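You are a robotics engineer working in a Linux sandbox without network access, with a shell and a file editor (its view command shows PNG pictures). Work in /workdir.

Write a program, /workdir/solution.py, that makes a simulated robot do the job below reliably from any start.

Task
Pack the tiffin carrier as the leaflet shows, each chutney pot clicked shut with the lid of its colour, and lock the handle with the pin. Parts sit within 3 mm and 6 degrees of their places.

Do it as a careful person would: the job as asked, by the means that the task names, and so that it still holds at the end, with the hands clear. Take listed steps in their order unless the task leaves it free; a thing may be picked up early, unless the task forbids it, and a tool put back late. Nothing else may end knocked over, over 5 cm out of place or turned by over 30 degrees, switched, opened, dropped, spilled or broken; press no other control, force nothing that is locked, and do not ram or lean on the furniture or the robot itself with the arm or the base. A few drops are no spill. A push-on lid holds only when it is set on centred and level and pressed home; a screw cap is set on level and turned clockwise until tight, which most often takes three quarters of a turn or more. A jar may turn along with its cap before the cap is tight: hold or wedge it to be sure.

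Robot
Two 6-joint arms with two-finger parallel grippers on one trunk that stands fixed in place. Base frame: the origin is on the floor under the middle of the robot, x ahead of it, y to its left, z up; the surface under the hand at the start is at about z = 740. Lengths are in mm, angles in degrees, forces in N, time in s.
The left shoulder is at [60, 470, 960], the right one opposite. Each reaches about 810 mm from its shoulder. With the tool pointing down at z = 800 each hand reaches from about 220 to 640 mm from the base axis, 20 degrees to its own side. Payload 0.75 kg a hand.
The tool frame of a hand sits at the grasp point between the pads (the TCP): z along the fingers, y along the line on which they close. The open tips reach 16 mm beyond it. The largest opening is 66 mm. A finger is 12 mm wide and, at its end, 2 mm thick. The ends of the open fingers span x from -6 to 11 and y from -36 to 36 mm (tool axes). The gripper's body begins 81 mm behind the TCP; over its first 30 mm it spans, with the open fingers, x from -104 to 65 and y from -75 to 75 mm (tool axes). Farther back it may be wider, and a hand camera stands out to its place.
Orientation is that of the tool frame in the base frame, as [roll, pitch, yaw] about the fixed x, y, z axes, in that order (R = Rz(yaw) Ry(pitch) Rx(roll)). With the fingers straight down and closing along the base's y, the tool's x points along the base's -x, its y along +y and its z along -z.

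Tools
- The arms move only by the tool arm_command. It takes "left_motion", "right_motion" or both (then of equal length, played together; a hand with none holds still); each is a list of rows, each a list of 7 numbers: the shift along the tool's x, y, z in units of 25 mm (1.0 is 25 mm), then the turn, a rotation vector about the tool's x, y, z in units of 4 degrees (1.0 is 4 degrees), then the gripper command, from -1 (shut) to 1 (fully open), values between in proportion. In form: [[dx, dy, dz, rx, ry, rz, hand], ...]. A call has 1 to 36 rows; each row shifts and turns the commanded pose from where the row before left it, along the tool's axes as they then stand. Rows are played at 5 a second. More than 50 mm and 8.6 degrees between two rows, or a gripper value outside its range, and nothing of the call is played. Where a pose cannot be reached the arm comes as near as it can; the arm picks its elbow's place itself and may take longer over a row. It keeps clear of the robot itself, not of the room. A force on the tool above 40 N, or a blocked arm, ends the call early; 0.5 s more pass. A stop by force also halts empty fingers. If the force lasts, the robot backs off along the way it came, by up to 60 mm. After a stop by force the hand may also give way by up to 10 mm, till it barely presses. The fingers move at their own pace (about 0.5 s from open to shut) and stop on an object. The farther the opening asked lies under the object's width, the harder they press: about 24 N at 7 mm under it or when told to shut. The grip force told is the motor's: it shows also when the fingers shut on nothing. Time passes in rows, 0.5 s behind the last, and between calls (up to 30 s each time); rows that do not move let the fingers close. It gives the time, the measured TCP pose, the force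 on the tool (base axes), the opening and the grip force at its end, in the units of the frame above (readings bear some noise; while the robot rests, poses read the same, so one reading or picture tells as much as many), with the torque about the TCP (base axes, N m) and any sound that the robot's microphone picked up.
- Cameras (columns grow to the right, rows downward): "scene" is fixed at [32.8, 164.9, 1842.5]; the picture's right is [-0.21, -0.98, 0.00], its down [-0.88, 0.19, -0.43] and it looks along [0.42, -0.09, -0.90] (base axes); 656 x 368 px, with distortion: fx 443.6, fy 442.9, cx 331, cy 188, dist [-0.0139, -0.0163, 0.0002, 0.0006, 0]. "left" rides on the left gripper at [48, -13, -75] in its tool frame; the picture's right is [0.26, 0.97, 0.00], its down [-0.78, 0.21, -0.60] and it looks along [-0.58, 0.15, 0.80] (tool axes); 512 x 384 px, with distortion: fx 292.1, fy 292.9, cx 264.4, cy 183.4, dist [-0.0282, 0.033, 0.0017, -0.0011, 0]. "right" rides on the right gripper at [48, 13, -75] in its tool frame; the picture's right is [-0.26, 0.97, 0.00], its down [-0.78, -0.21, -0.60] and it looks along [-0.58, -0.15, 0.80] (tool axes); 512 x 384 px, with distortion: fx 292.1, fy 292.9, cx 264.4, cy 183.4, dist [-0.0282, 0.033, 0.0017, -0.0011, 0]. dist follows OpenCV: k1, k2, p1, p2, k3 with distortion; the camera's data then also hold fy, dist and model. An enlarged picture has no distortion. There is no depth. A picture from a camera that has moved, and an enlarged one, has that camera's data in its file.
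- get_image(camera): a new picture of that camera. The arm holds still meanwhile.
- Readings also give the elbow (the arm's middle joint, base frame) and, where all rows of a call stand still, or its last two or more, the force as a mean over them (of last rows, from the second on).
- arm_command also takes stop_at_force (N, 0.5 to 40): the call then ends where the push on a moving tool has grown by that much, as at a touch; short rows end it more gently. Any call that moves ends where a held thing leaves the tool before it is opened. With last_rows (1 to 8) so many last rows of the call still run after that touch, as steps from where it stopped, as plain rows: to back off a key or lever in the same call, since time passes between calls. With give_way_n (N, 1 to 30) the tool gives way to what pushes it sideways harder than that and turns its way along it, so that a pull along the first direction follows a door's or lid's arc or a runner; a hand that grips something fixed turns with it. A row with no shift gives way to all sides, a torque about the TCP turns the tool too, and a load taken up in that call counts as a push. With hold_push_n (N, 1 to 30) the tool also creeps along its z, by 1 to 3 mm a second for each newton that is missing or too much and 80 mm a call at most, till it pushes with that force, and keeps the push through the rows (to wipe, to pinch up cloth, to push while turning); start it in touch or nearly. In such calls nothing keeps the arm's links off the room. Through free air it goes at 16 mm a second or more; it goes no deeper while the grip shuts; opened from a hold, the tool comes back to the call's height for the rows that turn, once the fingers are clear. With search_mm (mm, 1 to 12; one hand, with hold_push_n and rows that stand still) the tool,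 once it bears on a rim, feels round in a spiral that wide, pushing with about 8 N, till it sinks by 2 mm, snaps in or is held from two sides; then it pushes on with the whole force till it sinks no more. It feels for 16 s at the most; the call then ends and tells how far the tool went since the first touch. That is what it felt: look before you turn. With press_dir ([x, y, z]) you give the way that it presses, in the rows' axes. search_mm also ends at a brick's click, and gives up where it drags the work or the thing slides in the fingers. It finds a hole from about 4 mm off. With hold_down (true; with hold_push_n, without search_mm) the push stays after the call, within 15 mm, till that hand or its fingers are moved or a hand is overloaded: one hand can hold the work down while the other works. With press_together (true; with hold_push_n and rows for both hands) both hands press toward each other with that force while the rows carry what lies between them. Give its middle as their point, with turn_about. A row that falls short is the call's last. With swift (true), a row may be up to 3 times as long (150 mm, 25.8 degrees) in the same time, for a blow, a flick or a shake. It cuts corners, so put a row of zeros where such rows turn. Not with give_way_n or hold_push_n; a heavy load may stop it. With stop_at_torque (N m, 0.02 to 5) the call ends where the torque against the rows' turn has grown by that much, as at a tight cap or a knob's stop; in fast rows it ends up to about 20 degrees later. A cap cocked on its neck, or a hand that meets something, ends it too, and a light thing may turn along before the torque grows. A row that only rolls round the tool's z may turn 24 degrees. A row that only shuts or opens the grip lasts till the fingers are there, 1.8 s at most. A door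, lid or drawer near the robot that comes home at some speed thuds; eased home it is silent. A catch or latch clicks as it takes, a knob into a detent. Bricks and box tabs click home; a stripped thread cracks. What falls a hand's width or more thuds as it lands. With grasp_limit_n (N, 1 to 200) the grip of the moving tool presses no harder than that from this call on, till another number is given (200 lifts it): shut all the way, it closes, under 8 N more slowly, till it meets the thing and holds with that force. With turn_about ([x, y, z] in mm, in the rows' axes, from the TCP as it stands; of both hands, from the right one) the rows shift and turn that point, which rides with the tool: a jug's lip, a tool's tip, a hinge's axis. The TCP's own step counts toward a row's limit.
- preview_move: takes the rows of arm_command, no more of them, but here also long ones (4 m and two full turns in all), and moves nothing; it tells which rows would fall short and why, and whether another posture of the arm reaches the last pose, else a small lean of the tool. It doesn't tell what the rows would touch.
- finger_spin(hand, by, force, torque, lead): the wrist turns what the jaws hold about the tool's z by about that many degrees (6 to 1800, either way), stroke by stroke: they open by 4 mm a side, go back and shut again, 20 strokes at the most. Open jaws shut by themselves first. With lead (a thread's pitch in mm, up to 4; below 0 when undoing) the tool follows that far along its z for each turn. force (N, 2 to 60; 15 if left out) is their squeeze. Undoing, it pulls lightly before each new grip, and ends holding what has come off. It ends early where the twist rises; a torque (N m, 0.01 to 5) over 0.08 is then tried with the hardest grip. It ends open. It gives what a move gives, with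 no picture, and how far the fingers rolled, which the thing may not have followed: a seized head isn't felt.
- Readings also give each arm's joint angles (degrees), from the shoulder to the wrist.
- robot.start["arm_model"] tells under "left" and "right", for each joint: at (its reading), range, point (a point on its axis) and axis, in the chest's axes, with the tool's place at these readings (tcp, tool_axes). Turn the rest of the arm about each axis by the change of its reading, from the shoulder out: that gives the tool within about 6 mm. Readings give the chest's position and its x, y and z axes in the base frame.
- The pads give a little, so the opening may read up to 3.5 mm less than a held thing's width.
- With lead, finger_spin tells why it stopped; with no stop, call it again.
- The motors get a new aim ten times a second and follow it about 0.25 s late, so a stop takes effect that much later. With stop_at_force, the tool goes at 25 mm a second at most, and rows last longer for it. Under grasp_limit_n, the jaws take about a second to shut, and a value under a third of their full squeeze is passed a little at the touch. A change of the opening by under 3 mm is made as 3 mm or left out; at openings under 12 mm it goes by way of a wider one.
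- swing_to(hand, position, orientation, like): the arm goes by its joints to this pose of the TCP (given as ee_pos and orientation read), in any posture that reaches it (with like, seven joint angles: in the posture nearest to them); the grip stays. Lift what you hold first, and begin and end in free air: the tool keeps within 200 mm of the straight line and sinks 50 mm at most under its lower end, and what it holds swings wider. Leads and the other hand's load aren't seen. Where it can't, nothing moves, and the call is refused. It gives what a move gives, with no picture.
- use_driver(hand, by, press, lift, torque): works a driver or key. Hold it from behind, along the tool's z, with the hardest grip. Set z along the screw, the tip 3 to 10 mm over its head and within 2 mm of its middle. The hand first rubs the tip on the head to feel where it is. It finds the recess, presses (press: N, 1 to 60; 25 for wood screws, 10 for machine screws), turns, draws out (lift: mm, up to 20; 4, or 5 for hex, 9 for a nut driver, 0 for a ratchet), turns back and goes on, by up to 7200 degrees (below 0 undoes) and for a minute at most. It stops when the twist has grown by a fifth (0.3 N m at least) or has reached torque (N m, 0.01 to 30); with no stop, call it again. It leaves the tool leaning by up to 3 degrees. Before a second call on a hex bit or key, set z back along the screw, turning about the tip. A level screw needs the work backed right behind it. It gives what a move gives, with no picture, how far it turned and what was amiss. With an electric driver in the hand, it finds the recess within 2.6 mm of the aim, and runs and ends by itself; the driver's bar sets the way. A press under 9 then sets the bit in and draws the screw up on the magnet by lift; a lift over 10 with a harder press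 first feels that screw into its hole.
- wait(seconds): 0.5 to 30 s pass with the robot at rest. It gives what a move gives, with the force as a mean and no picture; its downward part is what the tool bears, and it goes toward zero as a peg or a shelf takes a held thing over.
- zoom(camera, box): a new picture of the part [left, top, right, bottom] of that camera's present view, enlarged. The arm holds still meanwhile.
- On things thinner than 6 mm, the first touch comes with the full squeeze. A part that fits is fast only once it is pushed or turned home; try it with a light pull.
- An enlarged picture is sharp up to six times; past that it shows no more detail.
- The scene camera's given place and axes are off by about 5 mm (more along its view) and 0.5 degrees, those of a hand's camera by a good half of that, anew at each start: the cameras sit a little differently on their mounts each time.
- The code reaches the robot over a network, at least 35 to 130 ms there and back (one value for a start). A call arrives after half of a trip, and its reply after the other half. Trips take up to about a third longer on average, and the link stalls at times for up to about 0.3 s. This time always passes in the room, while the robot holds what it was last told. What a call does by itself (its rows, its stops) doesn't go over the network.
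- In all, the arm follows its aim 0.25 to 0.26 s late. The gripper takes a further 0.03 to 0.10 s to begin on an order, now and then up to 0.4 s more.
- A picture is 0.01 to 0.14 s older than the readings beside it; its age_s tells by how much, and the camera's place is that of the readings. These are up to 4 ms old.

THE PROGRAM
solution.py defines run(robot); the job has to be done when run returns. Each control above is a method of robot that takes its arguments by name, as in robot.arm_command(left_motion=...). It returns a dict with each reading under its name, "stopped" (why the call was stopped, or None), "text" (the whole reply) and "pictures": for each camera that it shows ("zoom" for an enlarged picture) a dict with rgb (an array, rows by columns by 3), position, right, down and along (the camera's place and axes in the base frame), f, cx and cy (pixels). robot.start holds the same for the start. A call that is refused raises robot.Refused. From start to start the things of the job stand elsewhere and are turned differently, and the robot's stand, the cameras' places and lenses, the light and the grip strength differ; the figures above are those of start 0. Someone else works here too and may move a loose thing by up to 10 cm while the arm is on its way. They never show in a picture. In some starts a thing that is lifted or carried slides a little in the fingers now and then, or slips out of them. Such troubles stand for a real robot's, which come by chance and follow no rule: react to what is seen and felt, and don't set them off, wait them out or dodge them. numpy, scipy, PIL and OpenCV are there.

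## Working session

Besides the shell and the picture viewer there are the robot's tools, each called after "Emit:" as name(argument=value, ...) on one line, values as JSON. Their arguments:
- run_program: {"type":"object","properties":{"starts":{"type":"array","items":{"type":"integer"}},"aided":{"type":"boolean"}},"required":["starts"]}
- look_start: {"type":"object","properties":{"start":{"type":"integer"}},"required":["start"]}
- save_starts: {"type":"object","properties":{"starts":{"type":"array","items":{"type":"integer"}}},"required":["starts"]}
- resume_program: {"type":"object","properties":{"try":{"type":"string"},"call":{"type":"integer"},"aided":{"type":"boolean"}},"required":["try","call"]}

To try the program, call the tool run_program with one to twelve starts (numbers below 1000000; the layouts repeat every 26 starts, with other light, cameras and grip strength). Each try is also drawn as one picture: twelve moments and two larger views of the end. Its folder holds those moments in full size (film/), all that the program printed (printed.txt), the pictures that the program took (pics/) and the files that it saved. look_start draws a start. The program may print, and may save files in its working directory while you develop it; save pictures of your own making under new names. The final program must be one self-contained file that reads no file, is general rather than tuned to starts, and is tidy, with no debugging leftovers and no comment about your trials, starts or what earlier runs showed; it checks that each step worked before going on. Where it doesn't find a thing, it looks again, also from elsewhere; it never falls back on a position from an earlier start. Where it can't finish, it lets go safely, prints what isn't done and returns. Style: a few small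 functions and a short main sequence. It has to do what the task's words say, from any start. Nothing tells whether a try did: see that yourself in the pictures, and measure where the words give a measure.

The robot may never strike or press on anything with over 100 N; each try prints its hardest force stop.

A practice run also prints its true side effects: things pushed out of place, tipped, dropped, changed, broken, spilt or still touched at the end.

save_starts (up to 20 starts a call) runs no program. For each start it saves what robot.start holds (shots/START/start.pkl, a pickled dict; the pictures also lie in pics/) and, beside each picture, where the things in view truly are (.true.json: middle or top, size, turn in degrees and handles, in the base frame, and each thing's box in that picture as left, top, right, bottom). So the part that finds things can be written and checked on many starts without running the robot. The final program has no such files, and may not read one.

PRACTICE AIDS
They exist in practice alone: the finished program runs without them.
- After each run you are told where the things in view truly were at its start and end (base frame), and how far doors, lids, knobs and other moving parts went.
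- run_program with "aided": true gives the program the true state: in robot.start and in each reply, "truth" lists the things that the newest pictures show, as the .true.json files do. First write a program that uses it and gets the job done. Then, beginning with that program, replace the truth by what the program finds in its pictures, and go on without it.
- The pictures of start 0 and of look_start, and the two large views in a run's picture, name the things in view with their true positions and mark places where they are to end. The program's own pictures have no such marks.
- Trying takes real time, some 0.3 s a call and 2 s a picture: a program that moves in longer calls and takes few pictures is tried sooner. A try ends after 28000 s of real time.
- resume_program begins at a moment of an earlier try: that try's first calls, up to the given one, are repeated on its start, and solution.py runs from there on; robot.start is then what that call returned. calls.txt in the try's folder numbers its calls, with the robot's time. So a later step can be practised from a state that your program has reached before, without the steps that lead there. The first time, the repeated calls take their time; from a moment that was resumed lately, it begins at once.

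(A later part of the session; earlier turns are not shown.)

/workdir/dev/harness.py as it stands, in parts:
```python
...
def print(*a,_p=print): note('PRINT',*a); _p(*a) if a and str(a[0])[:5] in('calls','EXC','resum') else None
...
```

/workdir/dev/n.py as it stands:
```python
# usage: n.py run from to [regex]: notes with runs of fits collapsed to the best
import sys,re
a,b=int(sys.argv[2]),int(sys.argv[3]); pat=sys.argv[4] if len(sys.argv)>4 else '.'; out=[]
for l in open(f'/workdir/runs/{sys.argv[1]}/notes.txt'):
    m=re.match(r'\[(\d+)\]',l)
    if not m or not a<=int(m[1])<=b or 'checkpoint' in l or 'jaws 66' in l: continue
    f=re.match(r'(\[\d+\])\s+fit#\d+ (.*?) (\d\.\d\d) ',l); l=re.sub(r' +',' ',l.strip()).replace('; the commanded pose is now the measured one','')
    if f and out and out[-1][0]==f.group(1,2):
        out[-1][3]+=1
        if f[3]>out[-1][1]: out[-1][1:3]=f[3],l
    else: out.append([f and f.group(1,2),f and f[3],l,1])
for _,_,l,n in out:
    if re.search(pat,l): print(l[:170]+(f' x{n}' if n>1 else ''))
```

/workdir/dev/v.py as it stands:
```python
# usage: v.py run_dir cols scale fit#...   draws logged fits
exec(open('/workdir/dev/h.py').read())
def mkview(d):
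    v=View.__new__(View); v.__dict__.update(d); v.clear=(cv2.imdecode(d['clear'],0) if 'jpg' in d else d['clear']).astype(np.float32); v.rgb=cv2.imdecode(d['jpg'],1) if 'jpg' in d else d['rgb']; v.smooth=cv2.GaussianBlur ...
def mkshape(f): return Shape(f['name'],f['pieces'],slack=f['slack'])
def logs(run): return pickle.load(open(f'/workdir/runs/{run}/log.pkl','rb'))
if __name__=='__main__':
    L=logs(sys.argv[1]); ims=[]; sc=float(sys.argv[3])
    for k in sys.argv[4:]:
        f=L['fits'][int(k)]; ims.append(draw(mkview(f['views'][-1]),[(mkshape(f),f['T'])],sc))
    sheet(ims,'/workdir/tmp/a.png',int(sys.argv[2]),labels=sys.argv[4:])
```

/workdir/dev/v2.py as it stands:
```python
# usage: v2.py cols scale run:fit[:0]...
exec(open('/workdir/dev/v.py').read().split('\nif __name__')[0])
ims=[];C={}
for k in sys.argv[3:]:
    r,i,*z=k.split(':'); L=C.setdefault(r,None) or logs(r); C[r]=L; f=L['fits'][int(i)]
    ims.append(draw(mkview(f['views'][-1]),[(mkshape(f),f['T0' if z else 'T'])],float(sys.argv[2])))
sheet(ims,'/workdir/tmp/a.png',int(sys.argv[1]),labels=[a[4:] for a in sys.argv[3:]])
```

Emit:
run_program(starts=[26,28,30,57,35,63,38,33], aided=true)

```text
start 26: the program ran to its end; ended at 1142 s after 419 calls; force stops 0; side effects: none; picture: runs/028_start26/film.png
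truly, at the start (base frame, mm): tiffin carrier middle [545.0, 80.0, 827.0], turned -90.0 degrees; ribbed tin middle [397.0, 255.0, 764.0], turned 171.0 degrees; three well tin middle [407.0, 454.0, 764.0], turned -120.0 degrees; quartered tin middle [625.0, 411.0, 764.0], turned -175.0 degrees; cheela roll middle [712.0, -301.0, 753.0], turned -41.0 degrees; cheela roll middle [521.0, -383.0, 753.0], turned 14.0 degrees; cheela roll middle [503.0, -182.0, 761.0], turned -91.0 degrees; laddoo middle [385.0, -310.0, 764.0], turned -90.0 degrees; laddoo middle [330.0, -128.0, 756.0], turned -4.0 degrees; laddoo middle [555.0, -310.0, 764.0], turned -90.0 degrees; laddoo middle [562.0, -226.0, 764.0], turned -90.0 degrees; green chutney pot middle [493.0, -45.0, 753.0], turned 96.0 degrees; red chutney pot middle [408.0, -68.0, 753.0], turned 149.0 degrees; green chutney pot middle [317.0, -278.0, 753.0], turned 2.0 degrees; tiffin lid middle [562.0, 246.0, 749.0], turned -87.0 degrees; carrying handle middle [410.0, 59.0, 786.0], turned -90.0 degrees
truly, at the end (base frame, mm): tiffin carrier middle [525.0, 91.0, 827.0], turned -90.0 degrees; ribbed tin middle [524.0, 92.0, 770.0], turned -90.0 degrees; three well tin middle [524.0, 93.0, 812.0], turned 90.0 degrees; quartered tin middle [524.0, 92.0, 854.0], turned -90.0 degrees; cheela roll middle [712.0, -301.0, 753.0], turned -41.0 degrees; cheela roll middle [521.0, -383.0, 753.0], turned 14.0 degrees; cheela roll middle [503.0, -182.0, 761.0], turned -91.0 degrees; laddoo middle [330.0, -128.0, 756.0], turned -4.0 degrees; laddoo middle [555.0, -310.0, 764.0], turned -90.0 degrees; laddoo middle [562.0, -226.0, 764.0], turned -90.0 degrees; green chutney pot middle [493.0, -45.0, 753.0], turned 96.0 degrees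; red chutney pot middle [408.0, -68.0, 753.0], turned 149.0 degrees; green chutney pot middle [317.0, -278.0, 753.0], turned 2.0 degrees; tiffin lid middle [524.0, 91.0, 881.0], turned -77.0 degrees; carrying handle middle [524.0, 92.0, 917.0], turned -90.0 degrees; tiffin pin middle [525.0, 83.0, 898.0], turned 0.0 degrees
calls 419 real 1175 cpu 40

start 28: the program ran to its end; ended at 785 s after 276 calls; force stops 0; side effects: tf pin is still touched; picture: runs/028_start28/film.png
truly, at the start (base frame, mm): tiffin carrier middle [487.0, 76.0, 827.0], turned -93.0 degrees; ribbed tin middle [360.0, 260.0, 764.0], turned -90.0 degrees; three well tin middle [376.0, 463.0, 764.0], turned -88.0 degrees; quartered tin middle [555.0, 456.0, 764.0], turned -172.0 degrees; cheela roll middle [274.0, -194.0, 753.0], turned -97.0 degrees; cheela roll middle [400.0, -271.0, 761.0], turned -94.0 degrees; cheela roll middle [426.0, -362.0, 758.0], turned -52.0 degrees; laddoo middle [335.0, -310.0, 764.0], turned -90.0 degrees; laddoo middle [684.0, -336.0, 756.0], turned -80.0 degrees; laddoo middle [505.0, -310.0, 764.0], turned -90.0 degrees; laddoo middle [547.0, -123.0, 756.0], turned -140.0 degrees; green chutney pot middle [372.0, -76.0, 753.0], turned 161.0 degrees; red chutney pot middle [550.0, -40.0, 753.0], turned -104.0 degrees; green chutney pot middle [305.0, -64.0, 753.0], turned -65.0 degrees; tiffin lid middle [516.0, 273.0, 749.0], turned -94.0 degrees; carrying handle middle [350.0, 63.0, 786.0], turned -97.0 degrees
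truly, at the end (base frame, mm): tiffin carrier middle [487.0, 75.0, 827.0], turned -93.0 degrees; ribbed tin middle [488.0, 76.0, 770.0], turned -93.0 degrees; three well tin middle [487.0, 76.0, 812.0], turned 87.0 degrees; quartered tin middle [486.0, 77.0, 854.0], turned 87.0 degrees; cheela roll middle [274.0, -194.0, 753.0], turned -97.0 degrees; cheela roll middle [400.0, -271.0, 761.0], turned -94.0 degrees; cheela roll middle [426.0, -362.0, 758.0], turned -52.0 degrees; laddoo middle [335.0, -310.0, 764.0], turned -90.0 degrees; laddoo middle [684.0, -336.0, 756.0], turned -80.0 degrees; laddoo middle [505.0, -310.0, 764.0], turned -90.0 degrees; laddoo middle [547.0, -123.0, 756.0], turned -140.0 degrees; green chutney pot middle [372.0, -76.0, 753.0], turned 161.0 degrees; red chutney pot middle [550.0, -40.0, 753.0], turned -104.0 degrees; green chutney pot middle [305.0, -64.0, 753.0], turned -65.0 degrees; tiffin lid middle [486.0, 76.0, 881.0], turned 113.0 degrees; carrying handle middle [487.0, 75.0, 917.0], turned -93.0 degrees
EXC the right hand finds no place to look from
calls 276 real 739 cpu 36

start 30: the program ran to its end; ended at 1171 s after 426 calls; force stops 0; side effects: tf pin is still touched; picture: runs/028_start30/film.png
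truly, at the start (base frame, mm): tiffin carrier middle [559.0, 73.0, 827.0], turned -87.0 degrees; ribbed tin middle [390.0, 261.0, 764.0], turned -87.0 degrees; three well tin middle [495.0, 445.0, 764.0], turned -83.0 degrees; quartered tin middle [672.0, 412.0, 764.0], turned -98.0 degrees; cheela roll middle [335.0, -214.0, 760.0], turned -167.0 degrees; cheela roll middle [626.0, -392.0, 753.0], turned 79.0 degrees; cheela roll middle [649.0, -233.0, 753.0], turned 167.0 degrees; laddoo middle [345.0, -408.0, 756.0], turned 109.0 degrees; laddoo middle [454.0, -313.0, 764.0], turned -88.0 degrees; laddoo middle [548.0, -309.0, 764.0], turned -88.0 degrees; laddoo middle [552.0, -225.0, 764.0], turned -88.0 degrees; green chutney pot middle [434.0, -126.0, 753.0], turned -89.0 degrees; red chutney pot middle [732.0, -278.0, 753.0], turned 37.0 degrees; green chutney pot middle [345.0, -108.0, 753.0], turned 23.0 degrees; tiffin lid middle [550.0, 241.0, 749.0], turned -80.0 degrees; carrying handle middle [405.0, 51.0, 786.0], turned -87.0 degrees
truly, at the end (base frame, mm): tiffin carrier middle [530.0, 92.0, 827.0], turned -86.0 degrees; ribbed tin middle [529.0, 92.0, 770.0], turned 94.0 degrees; three well tin middle [529.0, 93.0, 812.0], turned -86.0 degrees; quartered tin middle [529.0, 94.0, 854.0], turned -86.0 degrees; cheela roll middle [335.0, -214.0, 760.0], turned -167.0 degrees; cheela roll middle [626.0, -392.0, 753.0], turned 79.0 degrees; cheela roll middle [649.0, -233.0, 753.0], turned 167.0 degrees; laddoo middle [345.0, -408.0, 756.0], turned 109.0 degrees; laddoo middle [454.0, -313.0, 764.0], turned -88.0 degrees; laddoo middle [548.0, -309.0, 764.0], turned -88.0 degrees; laddoo middle [552.0, -225.0, 764.0], turned -88.0 degrees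; green chutney pot middle [434.0, -126.0, 753.0], turned -89.0 degrees; red chutney pot middle [732.0, -278.0, 753.0], turned 37.0 degrees; green chutney pot middle [345.0, -108.0, 753.0], turned 23.0 degrees; tiffin lid middle [530.0, 93.0, 881.0], turned -77.0 degrees; carrying handle middle [529.0, 92.0, 917.0], turned -86.0 degrees
calls 426 real 1239 cpu 44

start 57: the program ran to its end; ended at 1130 s after 425 calls; force stops 0; side effects: none; picture: runs/028_start57/film.png
truly, at the start (base frame, mm): tiffin carrier middle [507.0, 126.0, 827.0], turned -95.0 degrees; ribbed tin middle [362.0, 327.0, 764.0], turned 0.0 degrees; three well tin middle [361.0, 506.0, 764.0], turned 115.0 degrees; quartered tin middle [617.0, 501.0, 764.0], turned -151.0 degrees; cheela roll middle [508.0, -5.0, 753.0], turned 136.0 degrees; cheela roll middle [394.0, -155.0, 761.0], turned -145.0 degrees; cheela roll middle [492.0, -100.0, 757.0], turned 139.0 degrees; laddoo middle [688.0, -167.0, 756.0], turned -34.0 degrees; laddoo middle [556.0, -345.0, 756.0], turned 48.0 degrees; laddoo middle [577.0, -258.0, 756.0], turned 180.0 degrees; laddoo middle [512.0, -176.0, 764.0], turned -90.0 degrees; green chutney pot middle [411.0, -23.0, 753.0], turned 80.0 degrees; red chutney pot middle [597.0, -170.0, 753.0], turned 149.0 degrees; green chutney pot middle [340.0, -83.0, 753.0], turned -98.0 degrees; tiffin lid middle [518.0, 302.0, 749.0], turned -90.0 degrees; carrying handle middle [361.0, 105.0, 786.0], turned -104.0 degrees
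truly, at the end (base frame, mm): tiffin carrier middle [507.0, 126.0, 827.0], turned -94.0 degrees; ribbed tin middle [508.0, 126.0, 770.0], turned -95.0 degrees; three well tin middle [507.0, 127.0, 812.0], turned 85.0 degrees; quartered tin middle [507.0, 127.0, 854.0], turned -95.0 degrees; cheela roll middle [508.0, -5.0, 753.0], turned 136.0 degrees; cheela roll middle [394.0, -155.0, 761.0], turned -145.0 degrees; cheela roll middle [492.0, -100.0, 757.0], turned 139.0 degrees; laddoo middle [688.0, -167.0, 756.0], turned -34.0 degrees; laddoo middle [556.0, -345.0, 756.0], turned 48.0 degrees; laddoo middle [577.0, -258.0, 756.0], turned 180.0 degrees; laddoo middle [512.0, -176.0, 764.0], turned -90.0 degrees; green chutney pot middle [411.0, -23.0, 753.0], turned 80.0 degrees; red chutney pot middle [597.0, -170.0, 753.0], turned 149.0 degrees; green chutney pot middle [340.0, -83.0, 753.0], turned -98.0 degrees; tiffin lid middle [506.0, 127.0, 881.0], turned -104.0 degrees; carrying handle middle [507.0, 127.0, 917.0], turned -94.0 degrees
calls 425 real 1203 cpu 42

start 35: the program ran to its end; ended at 954 s after 363 calls; force stops 0; side effects: tf pin is still touched; picture: runs/028_start35/film.png
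truly, at the start (base frame, mm): tiffin carrier middle [508.0, 108.0, 827.0], turned -95.0 degrees; ribbed tin middle [371.0, 329.0, 764.0], turned -95.0 degrees; three well tin middle [356.0, 525.0, 764.0], turned 12.0 degrees; quartered tin middle [646.0, 490.0, 764.0], turned 163.0 degrees; cheela roll middle [266.0, -144.0, 753.0], turned 90.0 degrees; cheela roll middle [451.0, -153.0, 761.0], turned 68.0 degrees; cheela roll middle [535.0, -55.0, 753.0], turned -179.0 degrees; laddoo middle [298.0, -363.0, 756.0], turned -59.0 degrees; laddoo middle [410.0, -260.0, 764.0], turned -90.0 degrees; laddoo middle [627.0, -322.0, 756.0], turned 158.0 degrees; laddoo middle [327.0, -21.0, 756.0], turned -79.0 degrees; green chutney pot middle [345.0, -78.0, 753.0], turned -33.0 degrees; red chutney pot middle [273.0, -24.0, 753.0], turned -147.0 degrees; green chutney pot middle [633.0, -239.0, 753.0], turned -22.0 degrees; tiffin lid middle [518.0, 302.0, 749.0], turned -90.0 degrees; carrying handle middle [364.0, 119.0, 786.0], turned -85.0 degrees
truly, at the end (base frame, mm): tiffin carrier middle [509.0, 107.0, 827.0], turned -93.0 degrees; ribbed tin middle [509.0, 106.0, 770.0], turned -94.0 degrees; three well tin middle [509.0, 106.0, 812.0], turned -94.0 degrees; quartered tin middle [508.0, 106.0, 854.0], turned 86.0 degrees; cheela roll middle [266.0, -144.0, 753.0], turned 90.0 degrees; cheela roll middle [451.0, -153.0, 761.0], turned 68.0 degrees; cheela roll middle [535.0, -55.0, 753.0], turned -179.0 degrees; laddoo middle [298.0, -363.0, 756.0], turned -59.0 degrees; laddoo middle [410.0, -260.0, 764.0], turned -90.0 degrees; laddoo middle [627.0, -322.0, 756.0], turned 158.0 degrees; laddoo middle [327.0, -21.0, 756.0], turned -79.0 degrees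; green chutney pot middle [345.0, -78.0, 753.0], turned -33.0 degrees; red chutney pot middle [273.0, -24.0, 753.0], turned -147.0 degrees; green chutney pot middle [633.0, -239.0, 753.0], turned -22.0 degrees; tiffin lid middle [507.0, 107.0, 881.0], turned 116.0 degrees; carrying handle middle [509.0, 108.0, 917.0], turned -93.0 degrees
calls 363 real 1009 cpu 37

start 63: the program ran to its end; ended at 1458 s after 511 calls; force stops 0; side effects: none; picture: runs/028_start63/film.png
truly, at the start (base frame, mm): tiffin carrier middle [545.0, 146.0, 827.0], turned -92.0 degrees; ribbed tin middle [409.0, 321.0, 764.0], turned -99.0 degrees; three well tin middle [417.0, 525.0, 764.0], turned -179.0 degrees; quartered tin middle [730.0, 477.0, 764.0], turned 13.0 degrees; cheela roll middle [344.0, -159.0, 761.0], turned -112.0 degrees; cheela roll middle [456.0, -236.0, 761.0], turned 14.0 degrees; cheela roll middle [481.0, -302.0, 761.0], turned 64.0 degrees; laddoo middle [711.0, -268.0, 756.0], turned 3.0 degrees; laddoo middle [425.0, -14.0, 756.0], turned -169.0 degrees; laddoo middle [533.0, -288.0, 764.0], turned -98.0 degrees; laddoo middle [588.0, -68.0, 756.0], turned 110.0 degrees; green chutney pot middle [503.0, 23.0, 753.0], turned -175.0 degrees; red chutney pot middle [465.0, -79.0, 753.0], turned 34.0 degrees; green chutney pot middle [406.0, -83.0, 753.0], turned -68.0 degrees; tiffin lid middle [568.0, 304.0, 749.0], turned -87.0 degrees; carrying handle middle [423.0, 116.0, 786.0], turned -87.0 degrees
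truly, at the end (base frame, mm): tiffin carrier middle [545.0, 147.0, 827.0], turned -90.0 degrees; ribbed tin middle [544.0, 148.0, 770.0], turned -91.0 degrees; three well tin middle [545.0, 149.0, 812.0], turned 90.0 degrees; quartered tin middle [546.0, 149.0, 854.0], turned -91.0 degrees; cheela roll middle [344.0, -159.0, 761.0], turned -112.0 degrees; cheela roll middle [456.0, -236.0, 761.0], turned 14.0 degrees; cheela roll middle [481.0, -302.0, 761.0], turned 64.0 degrees; laddoo middle [711.0, -268.0, 756.0], turned 3.0 degrees; laddoo middle [425.0, -14.0, 756.0], turned -169.0 degrees; laddoo middle [533.0, -288.0, 764.0], turned -98.0 degrees; laddoo middle [588.0, -68.0, 756.0], turned 110.0 degrees; green chutney pot middle [503.0, 23.0, 753.0], turned -175.0 degrees; red chutney pot middle [465.0, -79.0, 753.0], turned 34.0 degrees; green chutney pot middle [406.0, -83.0, 753.0], turned -68.0 degrees; tiffin lid middle [546.0, 149.0, 881.0], turned -88.0 degrees; carrying handle middle [545.0, 148.0, 917.0], turned -91.0 degrees
calls 511 real 1492 cpu 44

start 38: the program ran to its end; ended at 2561 s after 821 calls; force stops 0; side effects: none; picture: runs/028_start38/film.png
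truly, at the start (base frame, mm): tiffin carrier middle [539.0, 135.0, 827.0], turned -85.0 degrees; ribbed tin middle [414.0, 309.0, 764.0], turned -87.0 degrees; three well tin middle [389.0, 516.0, 764.0], turned -94.0 degrees; quartered tin middle [700.0, 499.0, 764.0], turned 80.0 degrees; cheela roll middle [431.0, -166.0, 761.0], turned 122.0 degrees; cheela roll middle [501.0, 13.0, 753.0], turned 13.0 degrees; cheela roll middle [544.0, -146.0, 761.0], turned -40.0 degrees; laddoo middle [385.0, -260.0, 764.0], turned -90.0 degrees; laddoo middle [672.0, -320.0, 756.0], turned -147.0 degrees; laddoo middle [728.0, -212.0, 756.0], turned -110.0 degrees; laddoo middle [644.0, -199.0, 756.0], turned 121.0 degrees; green chutney pot middle [472.0, -334.0, 753.0], turned 68.0 degrees; red chutney pot middle [444.0, -42.0, 753.0], turned 1.0 degrees; green chutney pot middle [350.0, -60.0, 753.0], turned -156.0 degrees; tiffin lid middle [569.0, 325.0, 749.0], turned -88.0 degrees; carrying handle middle [410.0, 109.0, 786.0], turned -90.0 degrees
truly, at the end (base frame, mm): tiffin carrier middle [536.0, 135.0, 827.0], turned -87.0 degrees; ribbed tin middle [535.0, 136.0, 770.0], turned -87.0 degrees; three well tin middle [535.0, 137.0, 812.0], turned 93.0 degrees; quartered tin middle [535.0, 138.0, 854.0], turned 93.0 degrees; cheela roll middle [431.0, -166.0, 761.0], turned 122.0 degrees; cheela roll middle [501.0, 13.0, 753.0], turned 13.0 degrees; cheela roll middle [544.0, -146.0, 761.0], turned -40.0 degrees; laddoo middle [385.0, -260.0, 764.0], turned -90.0 degrees; laddoo middle [672.0, -320.0, 756.0], turned -147.0 degrees; laddoo middle [728.0, -212.0, 756.0], turned -110.0 degrees; laddoo middle [644.0, -199.0, 756.0], turned 121.0 degrees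; green chutney pot middle [472.0, -334.0, 753.0], turned 68.0 degrees; red chutney pot middle [444.0, -42.0, 753.0], turned 1.0 degrees; green chutney pot middle [350.0, -60.0, 753.0], turned -156.0 degrees; tiffin lid middle [534.0, 139.0, 881.0], turned -106.0 degrees; carrying handle middle [411.0, 110.0, 786.0], turned -91.0 degrees
EXC the handle could not be packed
calls 821 real 2452 cpu 55

start 33: the program ran to its end; ended at 2152 s after 727 calls; force stops 0; side effects: tf pin is still touched; picture: runs/028_start33/film.png
truly, at the start (base frame, mm): tiffin carrier middle [482.0, 116.0, 827.0], turned -88.0 degrees; ribbed tin middle [348.0, 304.0, 764.0], turned -88.0 degrees; three well tin middle [369.0, 494.0, 764.0], turned 3.0 degrees; quartered tin middle [633.0, 494.0, 764.0], turned -59.0 degrees; cheela roll middle [312.0, -103.0, 753.0], turned 172.0 degrees; cheela roll middle [267.0, -295.0, 753.0], turned -90.0 degrees; cheela roll middle [444.0, -324.0, 753.0], turned 23.0 degrees; laddoo middle [705.0, -184.0, 756.0], turned 163.0 degrees; laddoo middle [600.0, -115.0, 756.0], turned 88.0 degrees; laddoo middle [309.0, -375.0, 756.0], turned -136.0 degrees; laddoo middle [512.0, -176.0, 764.0], turned -90.0 degrees; green chutney pot middle [541.0, -69.0, 753.0], turned 147.0 degrees; red chutney pot middle [296.0, -21.0, 753.0], turned 92.0 degrees; green chutney pot middle [475.0, -65.0, 753.0], turned 49.0 degrees; tiffin lid middle [506.0, 305.0, 749.0], turned -91.0 degrees; carrying handle middle [357.0, 100.0, 786.0], turned -96.0 degrees
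truly, at the end (base frame, mm): tiffin carrier middle [485.0, 117.0, 827.0], turned -86.0 degrees; ribbed tin middle [485.0, 116.0, 770.0], turned -86.0 degrees; three well tin middle [485.0, 117.0, 812.0], turned -86.0 degrees; quartered tin middle [484.0, 118.0, 854.0], turned -86.0 degrees; cheela roll middle [312.0, -103.0, 753.0], turned 172.0 degrees; cheela roll middle [267.0, -295.0, 753.0], turned -90.0 degrees; cheela roll middle [444.0, -324.0, 753.0], turned 23.0 degrees; laddoo middle [705.0, -184.0, 756.0], turned 163.0 degrees; laddoo middle [600.0, -115.0, 756.0], turned 88.0 degrees; laddoo middle [309.0, -375.0, 756.0], turned -136.0 degrees; laddoo middle [512.0, -176.0, 764.0], turned -90.0 degrees; green chutney pot middle [541.0, -69.0, 753.0], turned 147.0 degrees; red chutney pot middle [296.0, -21.0, 753.0], turned 92.0 degrees; green chutney pot middle [475.0, -65.0, 753.0], turned 49.0 degrees; tiffin lid middle [486.0, 121.0, 884.0], turned -30.0 degrees; carrying handle middle [484.0, 115.0, 919.0], turned -86.0 degrees
calls 727 real 2303 cpu 47
```

```bash
cd /workdir && for s in 26 30 57 35 63 33; do echo == $s; python3 dev/n.py 028_start$s 0 9999 'STAGE|BLOCKED|holes|SEEN pin|PLAN pin' | python3 -c "
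import sys,re
o=''
for l in sys.stdin:
    l=l.strip()
    m=re.match(r'\[\d+\] STAGE (\d) (\d+) miss (\[.*?\]) (.*)',l)
    if m:
        p=re.search(r\"\('pin', (.*?)\)\",m[4]); o+=f' {m[2]}:{m[3]}'+(p[1] if p else '')
    else:
        if o: print('  ',o); o=''
        print(l[:100])
print('  ',o)"; python3 dev/n.py 028_start$s 0 9999 'PRINT' | cut -c1-80 | head -12; done
```

```text
== 26
[291] PLAN pin right 0.14 l15 t0 d0 [353.3 73.1 764. ] -> [517.1 94.4 898.8]
[338] fit#126 holes 0.56 [0.2 0.1 0.5] [0. 0. 0.2] x5
    157:[ 0.3 0.3 -0.2] 144:[0.8 0.6 0.7] 90:[-0.1 -0.3 -1.4] 50:[-0.9 0.1 1.4] 21:[-0.5 -0.1 -1.2] 21:[-0.9 0.1 -0.6] 9:[-1. -0. 0.3] 3:[-1.7 0.3 0.6]
[381] fit#137 holes 0.61 [0.3 0.1 0.3] [0. 0. 0.] x5
    157:[ 0.1 -0. -0.2] 144:[-1.2 0.4 -1.4] 90:[-0.1 0.1 -4. ] 50:[-0.5 -0.3 -3.7] 21:[-0.8 0.8 -0.7] 21:[-0.4 -0.1 -1.9] 9:[-0.8 0.6 -0.7] 3:[-1. 1. -0.2]
[419] SEEN pin [3. 1.1 0.3] [0. 0. 1.] 0.71 misfit 1.34 in carrier [3. 1.1] []
   
== 30
[300] PLAN pin right 0.13 l15 t0 d0 [352.5 63. 764.5] -> [523.5 99.3 899.4]
[347] fit#176 holes 0.56 [0.4 0. 0.4] [0. 0. 0.7] x5
    157:[-0.5 0.1 -0.5] 144:[-0.6 -0.3 -0.5] 90:[-1.4 0.5 -2.1] 50:[-0.5 -1.4 -2.6] 21:[0.6 0.9 0.2] 21:[ 0. 0.5 -2.1] 9:[ 0.8 -0. -2.2] 3:[ 0.3 0.1 -1.3]
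[393] fit#182 holes 0.59 [ 0.8 -0.1 0. ] [0. 0. 0.6] x5
    157:[-0.5 0.6 0.1] 144:[ 0.6 -0. 0.2] 90:[ 0.3 -0.5 -0.7] 50:[-0.2 -1. -1. ] 21:[-1.2 -1.4 -1.2] 21:[-1.2 -1.4 -0.7] 9:[5.1 3.4 0.5]
[421] BLOCKED 9
   
[153] PRINT something is in the way at the quartered tin
== 57
[274] PLAN pin right 0.16 l15 t0 d0 [311.4 127.2 764.2] -> [502.8 126.7 899.2]
[321] fit#111 holes 0.68 [-0.4 0.2 -0.5] [ 0. 0. -0.5] x5
    157:[-0.5 0.1 0.4] 144:[-0.5 -0.6 0.5] 90:[ 0.5 -1.5 -0.3] 50:[ 0.6 -0.4 -0.9] 21:[ 0.1 -0.3 -0.5] 21:[ 1.1 -0.4 -0.6] 9:[ 0.1 0.2 -1.7] 3:[ 1.6 -0.2 -2.6]
[388] fit#134 holes 0.63 [0.2 0. 0.9] [0. 0. 0.3] x5
    157:[-0.4 -0.1 0.1] 144:[-0.8 -0.8 -1.4] 90:[-1.5 -0.8 -1.4] 50:[-1.3 -0.6 -0.3] 21:[-1. -1.7 -2.3] 21:[-0.7 -0.8 -2. ] 9:[-1. -0.6 -1.9] 3:[-0.6 -0.9 -2.8]
[425] SEEN pin [ 3.1 -0.1 -0.3] [0. 0. 0.8] 0.60 misfit 1.29 in carrier [ 3.1 -0.1] []
   
== 35
[240] PLAN pin right 0.14 l15 t0 d0 [314.8 126.1 764.9] -> [507.9 108.7 899.7]
[291] fit#100 holes 0.70 [ 0.5 -0.1 -0.5] [0. 0. 0.5] x5
    157:[ 0.8 0.2 -0.4] 144:[-0.3 0.5 -2. ] 90:[-0.8 -0.3 -1.6] 50:[-0.4 -0.5 -1.9] 21:[-0.8 -0. -0.5] 21:[-0.2 -0.7 -0.9] 9:[-1.2 -0.9 -0.5] 3:[ 0.1 0.5 -1.8]
[334] fit#106 holes 0.70 [0.4 0. 0.8] [0. 0. 0.5] x5
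    157:[-0.6 0.4 -0.1] 144:[ 1.8 -0.1 0.6] 90:[-0.4 -0.4 -1.8] 50:[ 0.1 -1.2 -1. ] 21:[ 0.7 0.1 -1.9] 21:[ 0.1 0.1 -1.7] 9:[ 5.7 5.5 -1.4]
[358] BLOCKED 9
   
== 63
[402] PLAN pin right 0.17 l15 t0 d0 [373.1 129. 763.7] -> [545.2 154. 899.5]
[451] fit#191 holes 0.55 [-0.9 0.2 0.2] [ 0. 0. -0.3] x5
    157:[-0. -0.1 0.5] 144:[11.4 7.2 1.3]
[461] BLOCKED 144
[475] fit#198 holes 0.60 [ 0. -0. -0.2] [ 0. -0. 0.5] x5
    157:[-0.4 0.1 -0.2] 144:[ 0.4 0.4 -0.4] 90:[-0.3 -0.2 -2.2] 50:[-0.3 -0.2 -2.2] 21:[ 0. -1. -1.8] 21:[-0.9 -0.2 -2.1] 9:[-0.3 -0.8 -1.5] 3:[-0.5 -0.9 -1.6]
[511] SEEN pin [ 0. 0.5 -1.5] [0. 0. 0.2] 0.88 misfit 0.42 in carrier [0. 0.4] []
   
== 33
[605] PLAN pin right 0.12 l15 t0 d0 [304.8 115.1 764. ] -> [479.8 122.7 902. ]
[656] fit#273 holes 0.43 [-0.2 -0. 0.1] [-0. -0. -0.1] x5
    157:[ 0.2 -0. 0. ] 144:[ 0.2 -1.6 1.5] 90:[ 1.4 -1.4 0.3] 50:[ 3. -0.8 2. ] 21:[ 1.3 -1. 2.5] 21:[ 1.1 -0.4 2.6] 9:[ 8.2 3.7 -0. ]
[679] BLOCKED 9
[694] fit#278 holes 0.43 [-0.2 -0. -0.4] [ 0. -0. 0.5] x5
    157:[-0.1 -0.3 0.6] 144:[ 1.8 -0.4 2.5] 90:[ 2.5 0.1 -0.8] 50:[3.4 1.8 0.8] 21:[0.3 1.3 3.2] 21:[1.1 1. 2.8] 9:[9. 6. 1.5]
[722] BLOCKED 9
   
[239] PRINT the left arm stopped: stopped in row 4 (left hand): the held thing l
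[557] PRINT the carrier is not where it was
[570] PRINT the carrier is not where it was
```

```bash
cd /workdir && python3 dev/n.py 028_start38 170 420 'PLAN|SEEN|PRINT|SLIDE|lower|FOUND|uprights|handle|lid' | cut -c1-135 | head -64
```

```text
[199] lower calls 9 [ 0.1 0.9 -0.9]
[205] fit#124 uprights 0.71 [-0.1 0. 0. ] [0. 0. 0.1] x5
[208] fit#130 uprights 0.55 [-0. 0.3 -0. ] [0. 0. 0.] x5
[208] SEEN quartered tin [-0.3 -0.1 -1.7] [ 0. 0. -0.1] 0.84 misfit 0.49 in carrier [-0.1 0.1] [([3.0, 1.0, 114.0], 0.0, 0)]
[208] PLAN tiffin lid left 0.08 l10 t0 d0 [569.5 324.4 740.1] -> [533.8 138.1 874.9]
[213] fit#135 tiffin lid 1.00 [ 0.4 -0.3 -0.7] [0. 0. 0.]
[217] fit#136 tiffin lid 0.89 [ 0.4 -0.1 0. ] [0. 0. 0.]
[223] fit#137 tiffin lid hand 0.79 [ 0.4 -0.1 -0.1] [-0.4 -0.1 -0. ]
[228] fit#138 tiffin lid hand 0.71 [ 0.4 0. -0.4] [-0.1 -1.6 -0. ]
[230] fit#140 tiffin lid hand 0.84 [ 0.4 0.1 -0.3] [-0.5 3.8 0.2]
[233] lower calls 3 [-0.2 0.1 -1.7]
[239] fit#142 tiffin lid 0.91 [ 1.1 0.2 -2.9] [0.3 0.4 0. ] x2
[239] fit#144 uprights 0.69 [0.3 0.1 0. ] [ 0. 0. -0.3] x5
[242] fit#149 tiffin lid 0.48 [-2.2 -0.2 0.2] [0. 0. 0.]
[242] fit#150 uprights 0.68 [-0. 0.1 0. ] [0. 0. 0.] x5
[242] SEEN tiffin lid [-0.2 0.3 -3. ] [0. 0. 0.2] 0.91 misfit 0.85 in carrier [-0.3 0.3] [([4.0, 2.0, 142.0], '', 0)]
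[242] PLAN handle left 0.08 l5 t10 d0 [410.2 109.4 760.9] -> [533. 138.4 894.5]
[246] fit#155 handle 0.71 [ 0.1 -1.6 -1.6] [0. 0. 0.3]
[251] fit#156 handle 0.69 [ 0.5 -0.6 -2. ] [ 0. 0. -0.2]
[256] fit#157 handle hand 0.64 [ 0. 1.4 -1.1] [ 1.2 0.7 -0.2]
[261] fit#158 handle hand 0.82 [-0.1 0.1 -0.1] [ 0.5 1. -0.4]
[261] fit#159 tiffin lid 0.58 [ 1.5 0.8 -0.6] [0. 0. 0.]
[263] fit#160 handle hand 0.80 [-0.1 0.1 -0. ] [ 0.7 0.8 -0.5]
[263] fit#161 tiffin lid 0.56 [ 0.3 0.7 -0.7] [0. 0. 0.]
[292] lower calls 29 [ 0.2 -2.6 18. ]
[292] PRINT the handle does not go down into its place
[299] fit#162 handle hand 0.83 [-0.2 0.1 -0.8] [ 0. 1. -0.5]
[312] FOUND handle [409.1 110. 760.9] [([409.0, 110.0, 786.0], 0)]
[321] fit#163 tiffin lid 0.80 [-0.1 -1. -1.5] [0. 0. 0.]
[321] PLAN handle left 0.08 l5 t10 d0 [409.1 110. 760.9] -> [534.7 138.9 891.6]
[325] fit#164 handle 0.73 [ 0.6 -2.1 -2.2] [0. 0. 0.2]
[329] fit#165 handle 0.69 [ 0.8 -0.3 -1. ] [ 0. 0. -0.2]
[335] fit#166 handle hand 0.61 [ 0.8 -0.5 -0.4] [ 0.1 0.7 -0.2]
[340] fit#167 handle hand 0.82 [ 0.1 0. -0.6] [ 0.4 1. -0.3]
[340] fit#168 tiffin lid 1.00 [ 0.1 -0.2 -0.5] [0. 0. 0.]
[342] fit#169 handle hand 0.80 [ 0.1 0. -0.4] [ 0.6 0.6 -0.3]
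[342] fit#170 tiffin lid 0.79 [-0.2 -0.4 -0.5] [0. 0. 0.]
[369] lower calls 27 [ 0.5 -3.1 19.6]
[369] PRINT the handle does not go down into its place
[375] fit#171 handle hand 0.83 [-0. -0. -1.6] [ 0. 0.6 -0.8]
[388] FOUND handle [409. 109.9 761.5] [([409.0, 110.0, 786.0], 0)]
[397] fit#172 tiffin lid 0.79 [0.3 0.5 0.6] [0. 0. 0.]
[397] PLAN handle left 0.08 l5 t10 d0 [409. 109.9 761.5] -> [534.8 138.8 891.2]
[401] fit#173 handle 0.71 [ 0.3 -1.2 -1.9] [0. 0. 0.3]
[405] fit#174 handle 0.69 [ 0.8 -1.1 -2. ] [ 0. 0. -0.3]
[411] fit#175 handle hand 0.64 [ 0.7 -0.5 -0.7] [ 0.2 0.8 -0.1]
[416] fit#176 handle hand 0.80 [ 0.1 0. -0.4] [ 0.5 0.6 -0.2]
[416] fit#177 tiffin lid 1.00 [ 0.1 -0.4 -0.4] [0. 0. 0.]
[418] fit#178 handle hand 0.79 [ 0.1 0. -0.4] [ 0.6 0.7 -0.3]
[418] fit#179 tiffin lid 0.77 [-0. -0.4 -0.2] [0. 0. 0.]
```

```bash
cd /workdir && python3 dev/n.py 028_start33 200 606 'PLAN|SEEN|PRINT|SLIDE|lower|FOUND|SOUND' | cut -c1-170 | head -50
```

```text
[204] SEEN quartered tin [ 2.3 -1.4 1.1] [0. 0. 0.1] 0.93 misfit 1.55 in carrier [ 2.6 -1.3] [([3.0, -1.0, 114.0], 0.0, 0)]
[204] SLIDE quartered tin [ 2.3 -1.4 0. ]
[227] SEEN quartered tin [0.2 1.1 1.1] [0. 0. 0.5] 0.99 misfit 0.72 in carrier [0.5 1.3] [([0.0, 1.0, 114.0], 0.0, 0)]
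[227] PLAN tiffin lid left 0.06 l0 t0 d0 [502.1 304.1 740. ] -> [477.4 114.9 872.6]
[239] PRINT the left arm stopped: stopped in row 4 (left hand): the held thing left the tool
[248] FOUND tiffin lid [499.6 305.3 739.8] [([504.0, 306.0, 749.0], 0)]
[257] PLAN tiffin lid left 0.06 l0 t0 d0 [499.6 305.3 739.8] -> [478.7 115.5 872.6]
[280] lower calls 4 [2.6 1.8 3.8]
[289] SEEN tiffin lid [ 1.3 -4. 1.3] [-3.5 -2.3 -0.2] 0.98 misfit 1.97 in carrier [ 1.6 -3.3] [([2.0, -2.0, 144.0], '', 5)]
[289] SLIDE tiffin lid [ 1.3 -4. 0. ]
[310] SEEN tiffin lid [ 3.2 -5. 3.2] [ 0. 0. -0.2] 0.76 misfit 2.65 in carrier [ 3.4 -4.4] [([3.0, -5.0, 144.0], '', 6)]
[310] SLIDE tiffin lid [ 3.2 -5. 0. ]
[332] SEEN tiffin lid [-1. -1.2 -1.3] [0. 0. 0.1] 0.96 misfit 0.91 in carrier [-0.7 -0.6] [([-0.0, 0.0, 144.0], '', 4)]
[332] PLAN handle left 0.06 l0 t10 d0 [353.1 99.2 760.3] -> [478.2 115.8 895.1]
[356] lower calls 5 [-0.7 0.6 -2.2]
[362] SEEN handle [-2.4 1.6 -3.8] [ 0. 0. -1.] 0.84 misfit 1.18 in carrier [-2.4 1.6] [([-1.0, 2.0, 180.0], 0.0, 4)]
[362] PLAN handle left 0.07 l0 t10 d0 [477.5 114. 891.5] -> [479. 116.4 895.2]
[395] lower calls 13 [ 0.4 -1.5 1.8]
[401] SEEN handle [-2.8 1.4 -2.3] [ 0. 0. -0.8] 0.85 misfit 1.32 in carrier [-2.8 1.4] [([-2.0, 2.0, 180.0], 0.0, 4)]
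[401] SLIDE handle [-2.8 1.4 0. ]
[421] SEEN handle [-3.9 0.2 -2.7] [ 0. 0. -0.6] 0.89 misfit 1.64 in carrier [-3.9 0.2] [([-1.0, 0.0, 180.0], 0.0, 4)]
[421] SLIDE handle [-3.9 0.2 0. ]
[443] SEEN handle [-5.5 -0.1 -2.5] [ 0. 0. -0.2] 0.89 misfit 2.28 in carrier [-5.5 -0.1] [([-1.0, 0.0, 180.0], 0.0, 4)]
[443] SLIDE handle [-5.5 -0.1 0. ]
[470] SEEN handle [-7.5 0.4 -1.8] [ 0. 0. -0.6] 0.91 misfit 3.13 in carrier [-7.5 0.4] [([-2.0, 0.0, 179.0], 0.0, 4)]
[470] SLIDE handle [-7.5 0.4 0. ]
[497] SEEN handle [-7.5 0.5 -2.7] [ 0. 0. -0.3] 0.90 misfit 3.11 in carrier [-7.5 0.5] [([-1.0, 0.0, 179.0], 0.0, 4)]
[497] SLIDE handle [-7.5 0.5 0. ]
[523] SEEN handle [-7.2 1.2 -2.9] [ 0. 0. -0.6] 0.89 misfit 3.03 in carrier [-7.2 1.2] [([-1.0, 0.0, 179.0], 0.0, 4)]
[523] SLIDE handle [-7.2 1.2 0. ]
[550] SEEN handle [-5.1 1.8 -4.6] [ 0. 0. -0.8] 0.77 misfit 2.26 in carrier [-5.1 1.8] [([-2.0, 1.0, 179.0], 0.0, 4)]
[550] PLAN handle left 0.07 l0 t10 d0 [478.3 117.6 889.4] -> [479.8 122.8 894. ]
[557] PRINT the carrier is not where it was
[566] FOUND handle [479.2 117.3 893.2] [([482.0, 116.0, 919.0], 4)]
[566] SLIDE handle [-5.5 0.8 0. ]
[570] PRINT the carrier is not where it was
[580] FOUND handle [479.4 117.3 893.4] [([482.0, 116.0, 919.0], 4)]
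[580] SLIDE handle [-5.5 0.6 0. ]
[605] SEEN handle [ 1.3 2.6 -3.3] [ 0. 0. -0.5] 0.73 misfit 1.21 in carrier [1.3 2.6] [([-2.0, 2.0, 179.0], 0.0, 4)]
[605] PLAN pin right 0.12 l15 t0 d0 [304.8 115.1 764. ] -> [479.8 122.7 902. ]
```

```bash
cd /workdir && python3 dev/n.py 028_start38 60 242 'SEEN|uprights' | cut -c1-150; python3 dev/v2.py 3 1.0 028_start38:130 028_start38:150 028_start38:161 && python3 - <<'E'
import re,glob
import numpy as np,collections
D=collections.defaultdict(list)
for f in sorted(glob.glob('runs/02[23578]_*/notes.txt')):
    low=None; fits=[]
    for l in open(f):
        if 'lower calls' in l: low=[float(x) for x in re.search(r'\[([^\]]*)\]\s*$',l)[1].split()]
        m=re.search(r'fit#\d+ (.*?) +(\d\.\d\d) \[(.*?)\] \[(.*?)\]',l)
        if m: fits.append((l.split(']')[0],m[1],float(m[2]),[float(x) for x in m[3].split()],[float(x) for x in m[4].split()]))
        m=re.search(r'SEEN (\S+ (?:tin|lid)|handle) .*\[\(\[(.*?)\], .*?, (\d+)\)',l)
        if m and m[1] not in('green lid','red lid'):
            first=[x for x in fits if x[1]==m[1] and x[0]==[y for y in fits if y[1]==m[1] and 'hand' not in y[1].split()[-1:]][-1][0]] if m[1]=='handle' else None
            calls=sorted({x[0] for x in fits if x[1]==m[1]},key=lambda s:int(s[1:]))
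            c=calls[-1] if m[1]=='handle' else calls[-2]
            x=[x for x in fits if x[1]==m[1] and x[0]==c][0]
            D[m[1]].append((int(m[3]),round(np.hypot(*x[4][:2]),1),x[3][2],None if low is None else low[2],f[5:16])); low=None; fits=[]
for k,v in D.items():
    ok=[x for x in v if x[0]<=1]; print(k,len(ok),'tilt top',sorted(x[1] for x in ok)[-6:],'z',min(x[2] for x in ok),max(x[2] for x in ok),'lower top',sorted(x[3] for x in ok if x[3] is not None)[-6:]); print('   bad',[x for x in v if x[0]>1][:6])
E
```

```text
[100] fit#9 uprights 0.66 [0.9 0.1 0. ] [0. 0. 0.7] x5
[103] fit#15 uprights 0.83 [ 0.1 -0.6 0. ] [ 0. 0. -0.] x5
[103] SEEN ribbed tin [0.6 1. 0.4] [ 0. 0. -0.1] 0.98 misfit 0.60 in carrier [0.6 1. ] [([0.0, 1.0, 30.0], 0.0, 0)]
[137] fit#89 uprights 0.39 [-0.5 -0. 0. ] [ 0. 0. -0.1] x5
[140] fit#99 uprights 0.53 [-0.1 1.1 0. ] [0. 0. 0.] x5
[140] SEEN three-well tin [-5.1 0. 1.9] [ 0. 0. -0.5] 0.88 misfit 2.83 in carrier [-4.8 0.5] [([2.0, 1.0, 74.0], 0.0, 2)]
[165] fit#104 uprights 0.48 [-0.8 -0. 0. ] [ 0. 0. -0.2] x5
[168] fit#111 uprights 0.50 [ 0.1 -0.3 0. ] [ 0. 0. -0.] x5
[168] SEEN three-well tin [ 0. -0. 1.6] [ 0. 0. -1.7] 0.88 misfit 0.45 in carrier [0.3 0.5] [([3.0, 1.0, 74.0], 0.0, 3)]
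[205] fit#124 uprights 0.71 [-0.1 0. 0. ] [0. 0. 0.1] x5
[208] fit#130 uprights 0.55 [-0. 0.3 -0. ] [0. 0. 0.] x5
[208] SEEN quartered tin [-0.3 -0.1 -1.7] [ 0. 0. -0.1] 0.84 misfit 0.49 in carrier [-0.1 0.1] [([3.0, 1.0, 114.0], 0.0, 0)]
[239] fit#144 uprights 0.69 [0.3 0.1 0. ] [ 0. 0. -0.3] x5
[242] fit#150 uprights 0.68 [-0. 0.1 0. ] [0. 0. 0.] x5
[242] SEEN tiffin lid [-0.2 0.3 -3. ] [0. 0. 0.2] 0.91 misfit 0.85 in carrier [-0.3 0.3] [([4.0, 2.0, 142.0], '', 0)]
ribbed tin 29 tilt top [np.float64(1.3), np.float64(1.4), np.float64(1.6), np.float64(1.7), np.float64(2.2), np.float64(3.6)] z -0.3 1.1 lower top [1.1, 1.1, 1.9, 3.1, 3.3, 57.2]
   bad []
three-well tin 26 tilt top [np.float64(0.6), np.float64(0.6), np.float64(0.6), np.float64(0.7), np.float64(0.8), np.float64(0.9)] z -0.8 0.9 lower top [-0.1, 0.0, 0.2, 0.4, 1.9, 2.4]
   bad [(2, np.float64(2.1), 2.2, -1.3, '028_start38'), (3, np.float64(3.1), 1.2, None, '028_start38')]
quartered tin 33 tilt top [np.float64(2.8), np.float64(2.8), np.float64(2.9), np.float64(3.0), np.float64(3.2), np.float64(3.8)] z -1.6 1.2 lower top [-0.6, -0.6, -0.5, -0.5, 0.0, 1.1]
   bad [(4, np.float64(5.7), 2.3, 1.7, '028_start63')]
tiffin lid 29 tilt top [np.float64(0.7), np.float64(0.8), np.float64(0.8), np.float64(0.9), np.float64(0.9), np.float64(0.9)] z -2.9 0.8 lower top [-0.8, -0.7, -0.7, -0.7, -0.6, -0.2]
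   bad [(2, np.float64(1.2), 1.8, 1.1, '025_start3/'), (5, np.float64(4.2), 1.3, 3.8, '028_start33'), (6, np.float64(1.1), 3.4, None, '028_start33'), (4, np.float64(3.4), -1.5, None, '028_start33')]
handle 19 tilt top [np.float64(1.6), np.float64(1.7), np.float64(1.9), np.float64(2.3), np.float64(2.5), np.float64(3.4)] z -3.3 0.4 lower top [-0.7, -0.7, -0.5, -0.2, -0.1, 0.7]
   bad [(4, np.float64(2.5), -2.5, -2.2, '028_start33'), (4, np.float64(2.8), -2.1, 1.8, '028_start33'), (4, np.float64(3.0), -1.5, None, '028_start33'), (4, np.float64(3.0), -1.2, None, '028_start33'), (4, np.float64(2.7), -0.2, None, '028_start33'), (4, np.float64(3.1), -1.3, None, '028_start33')]
```

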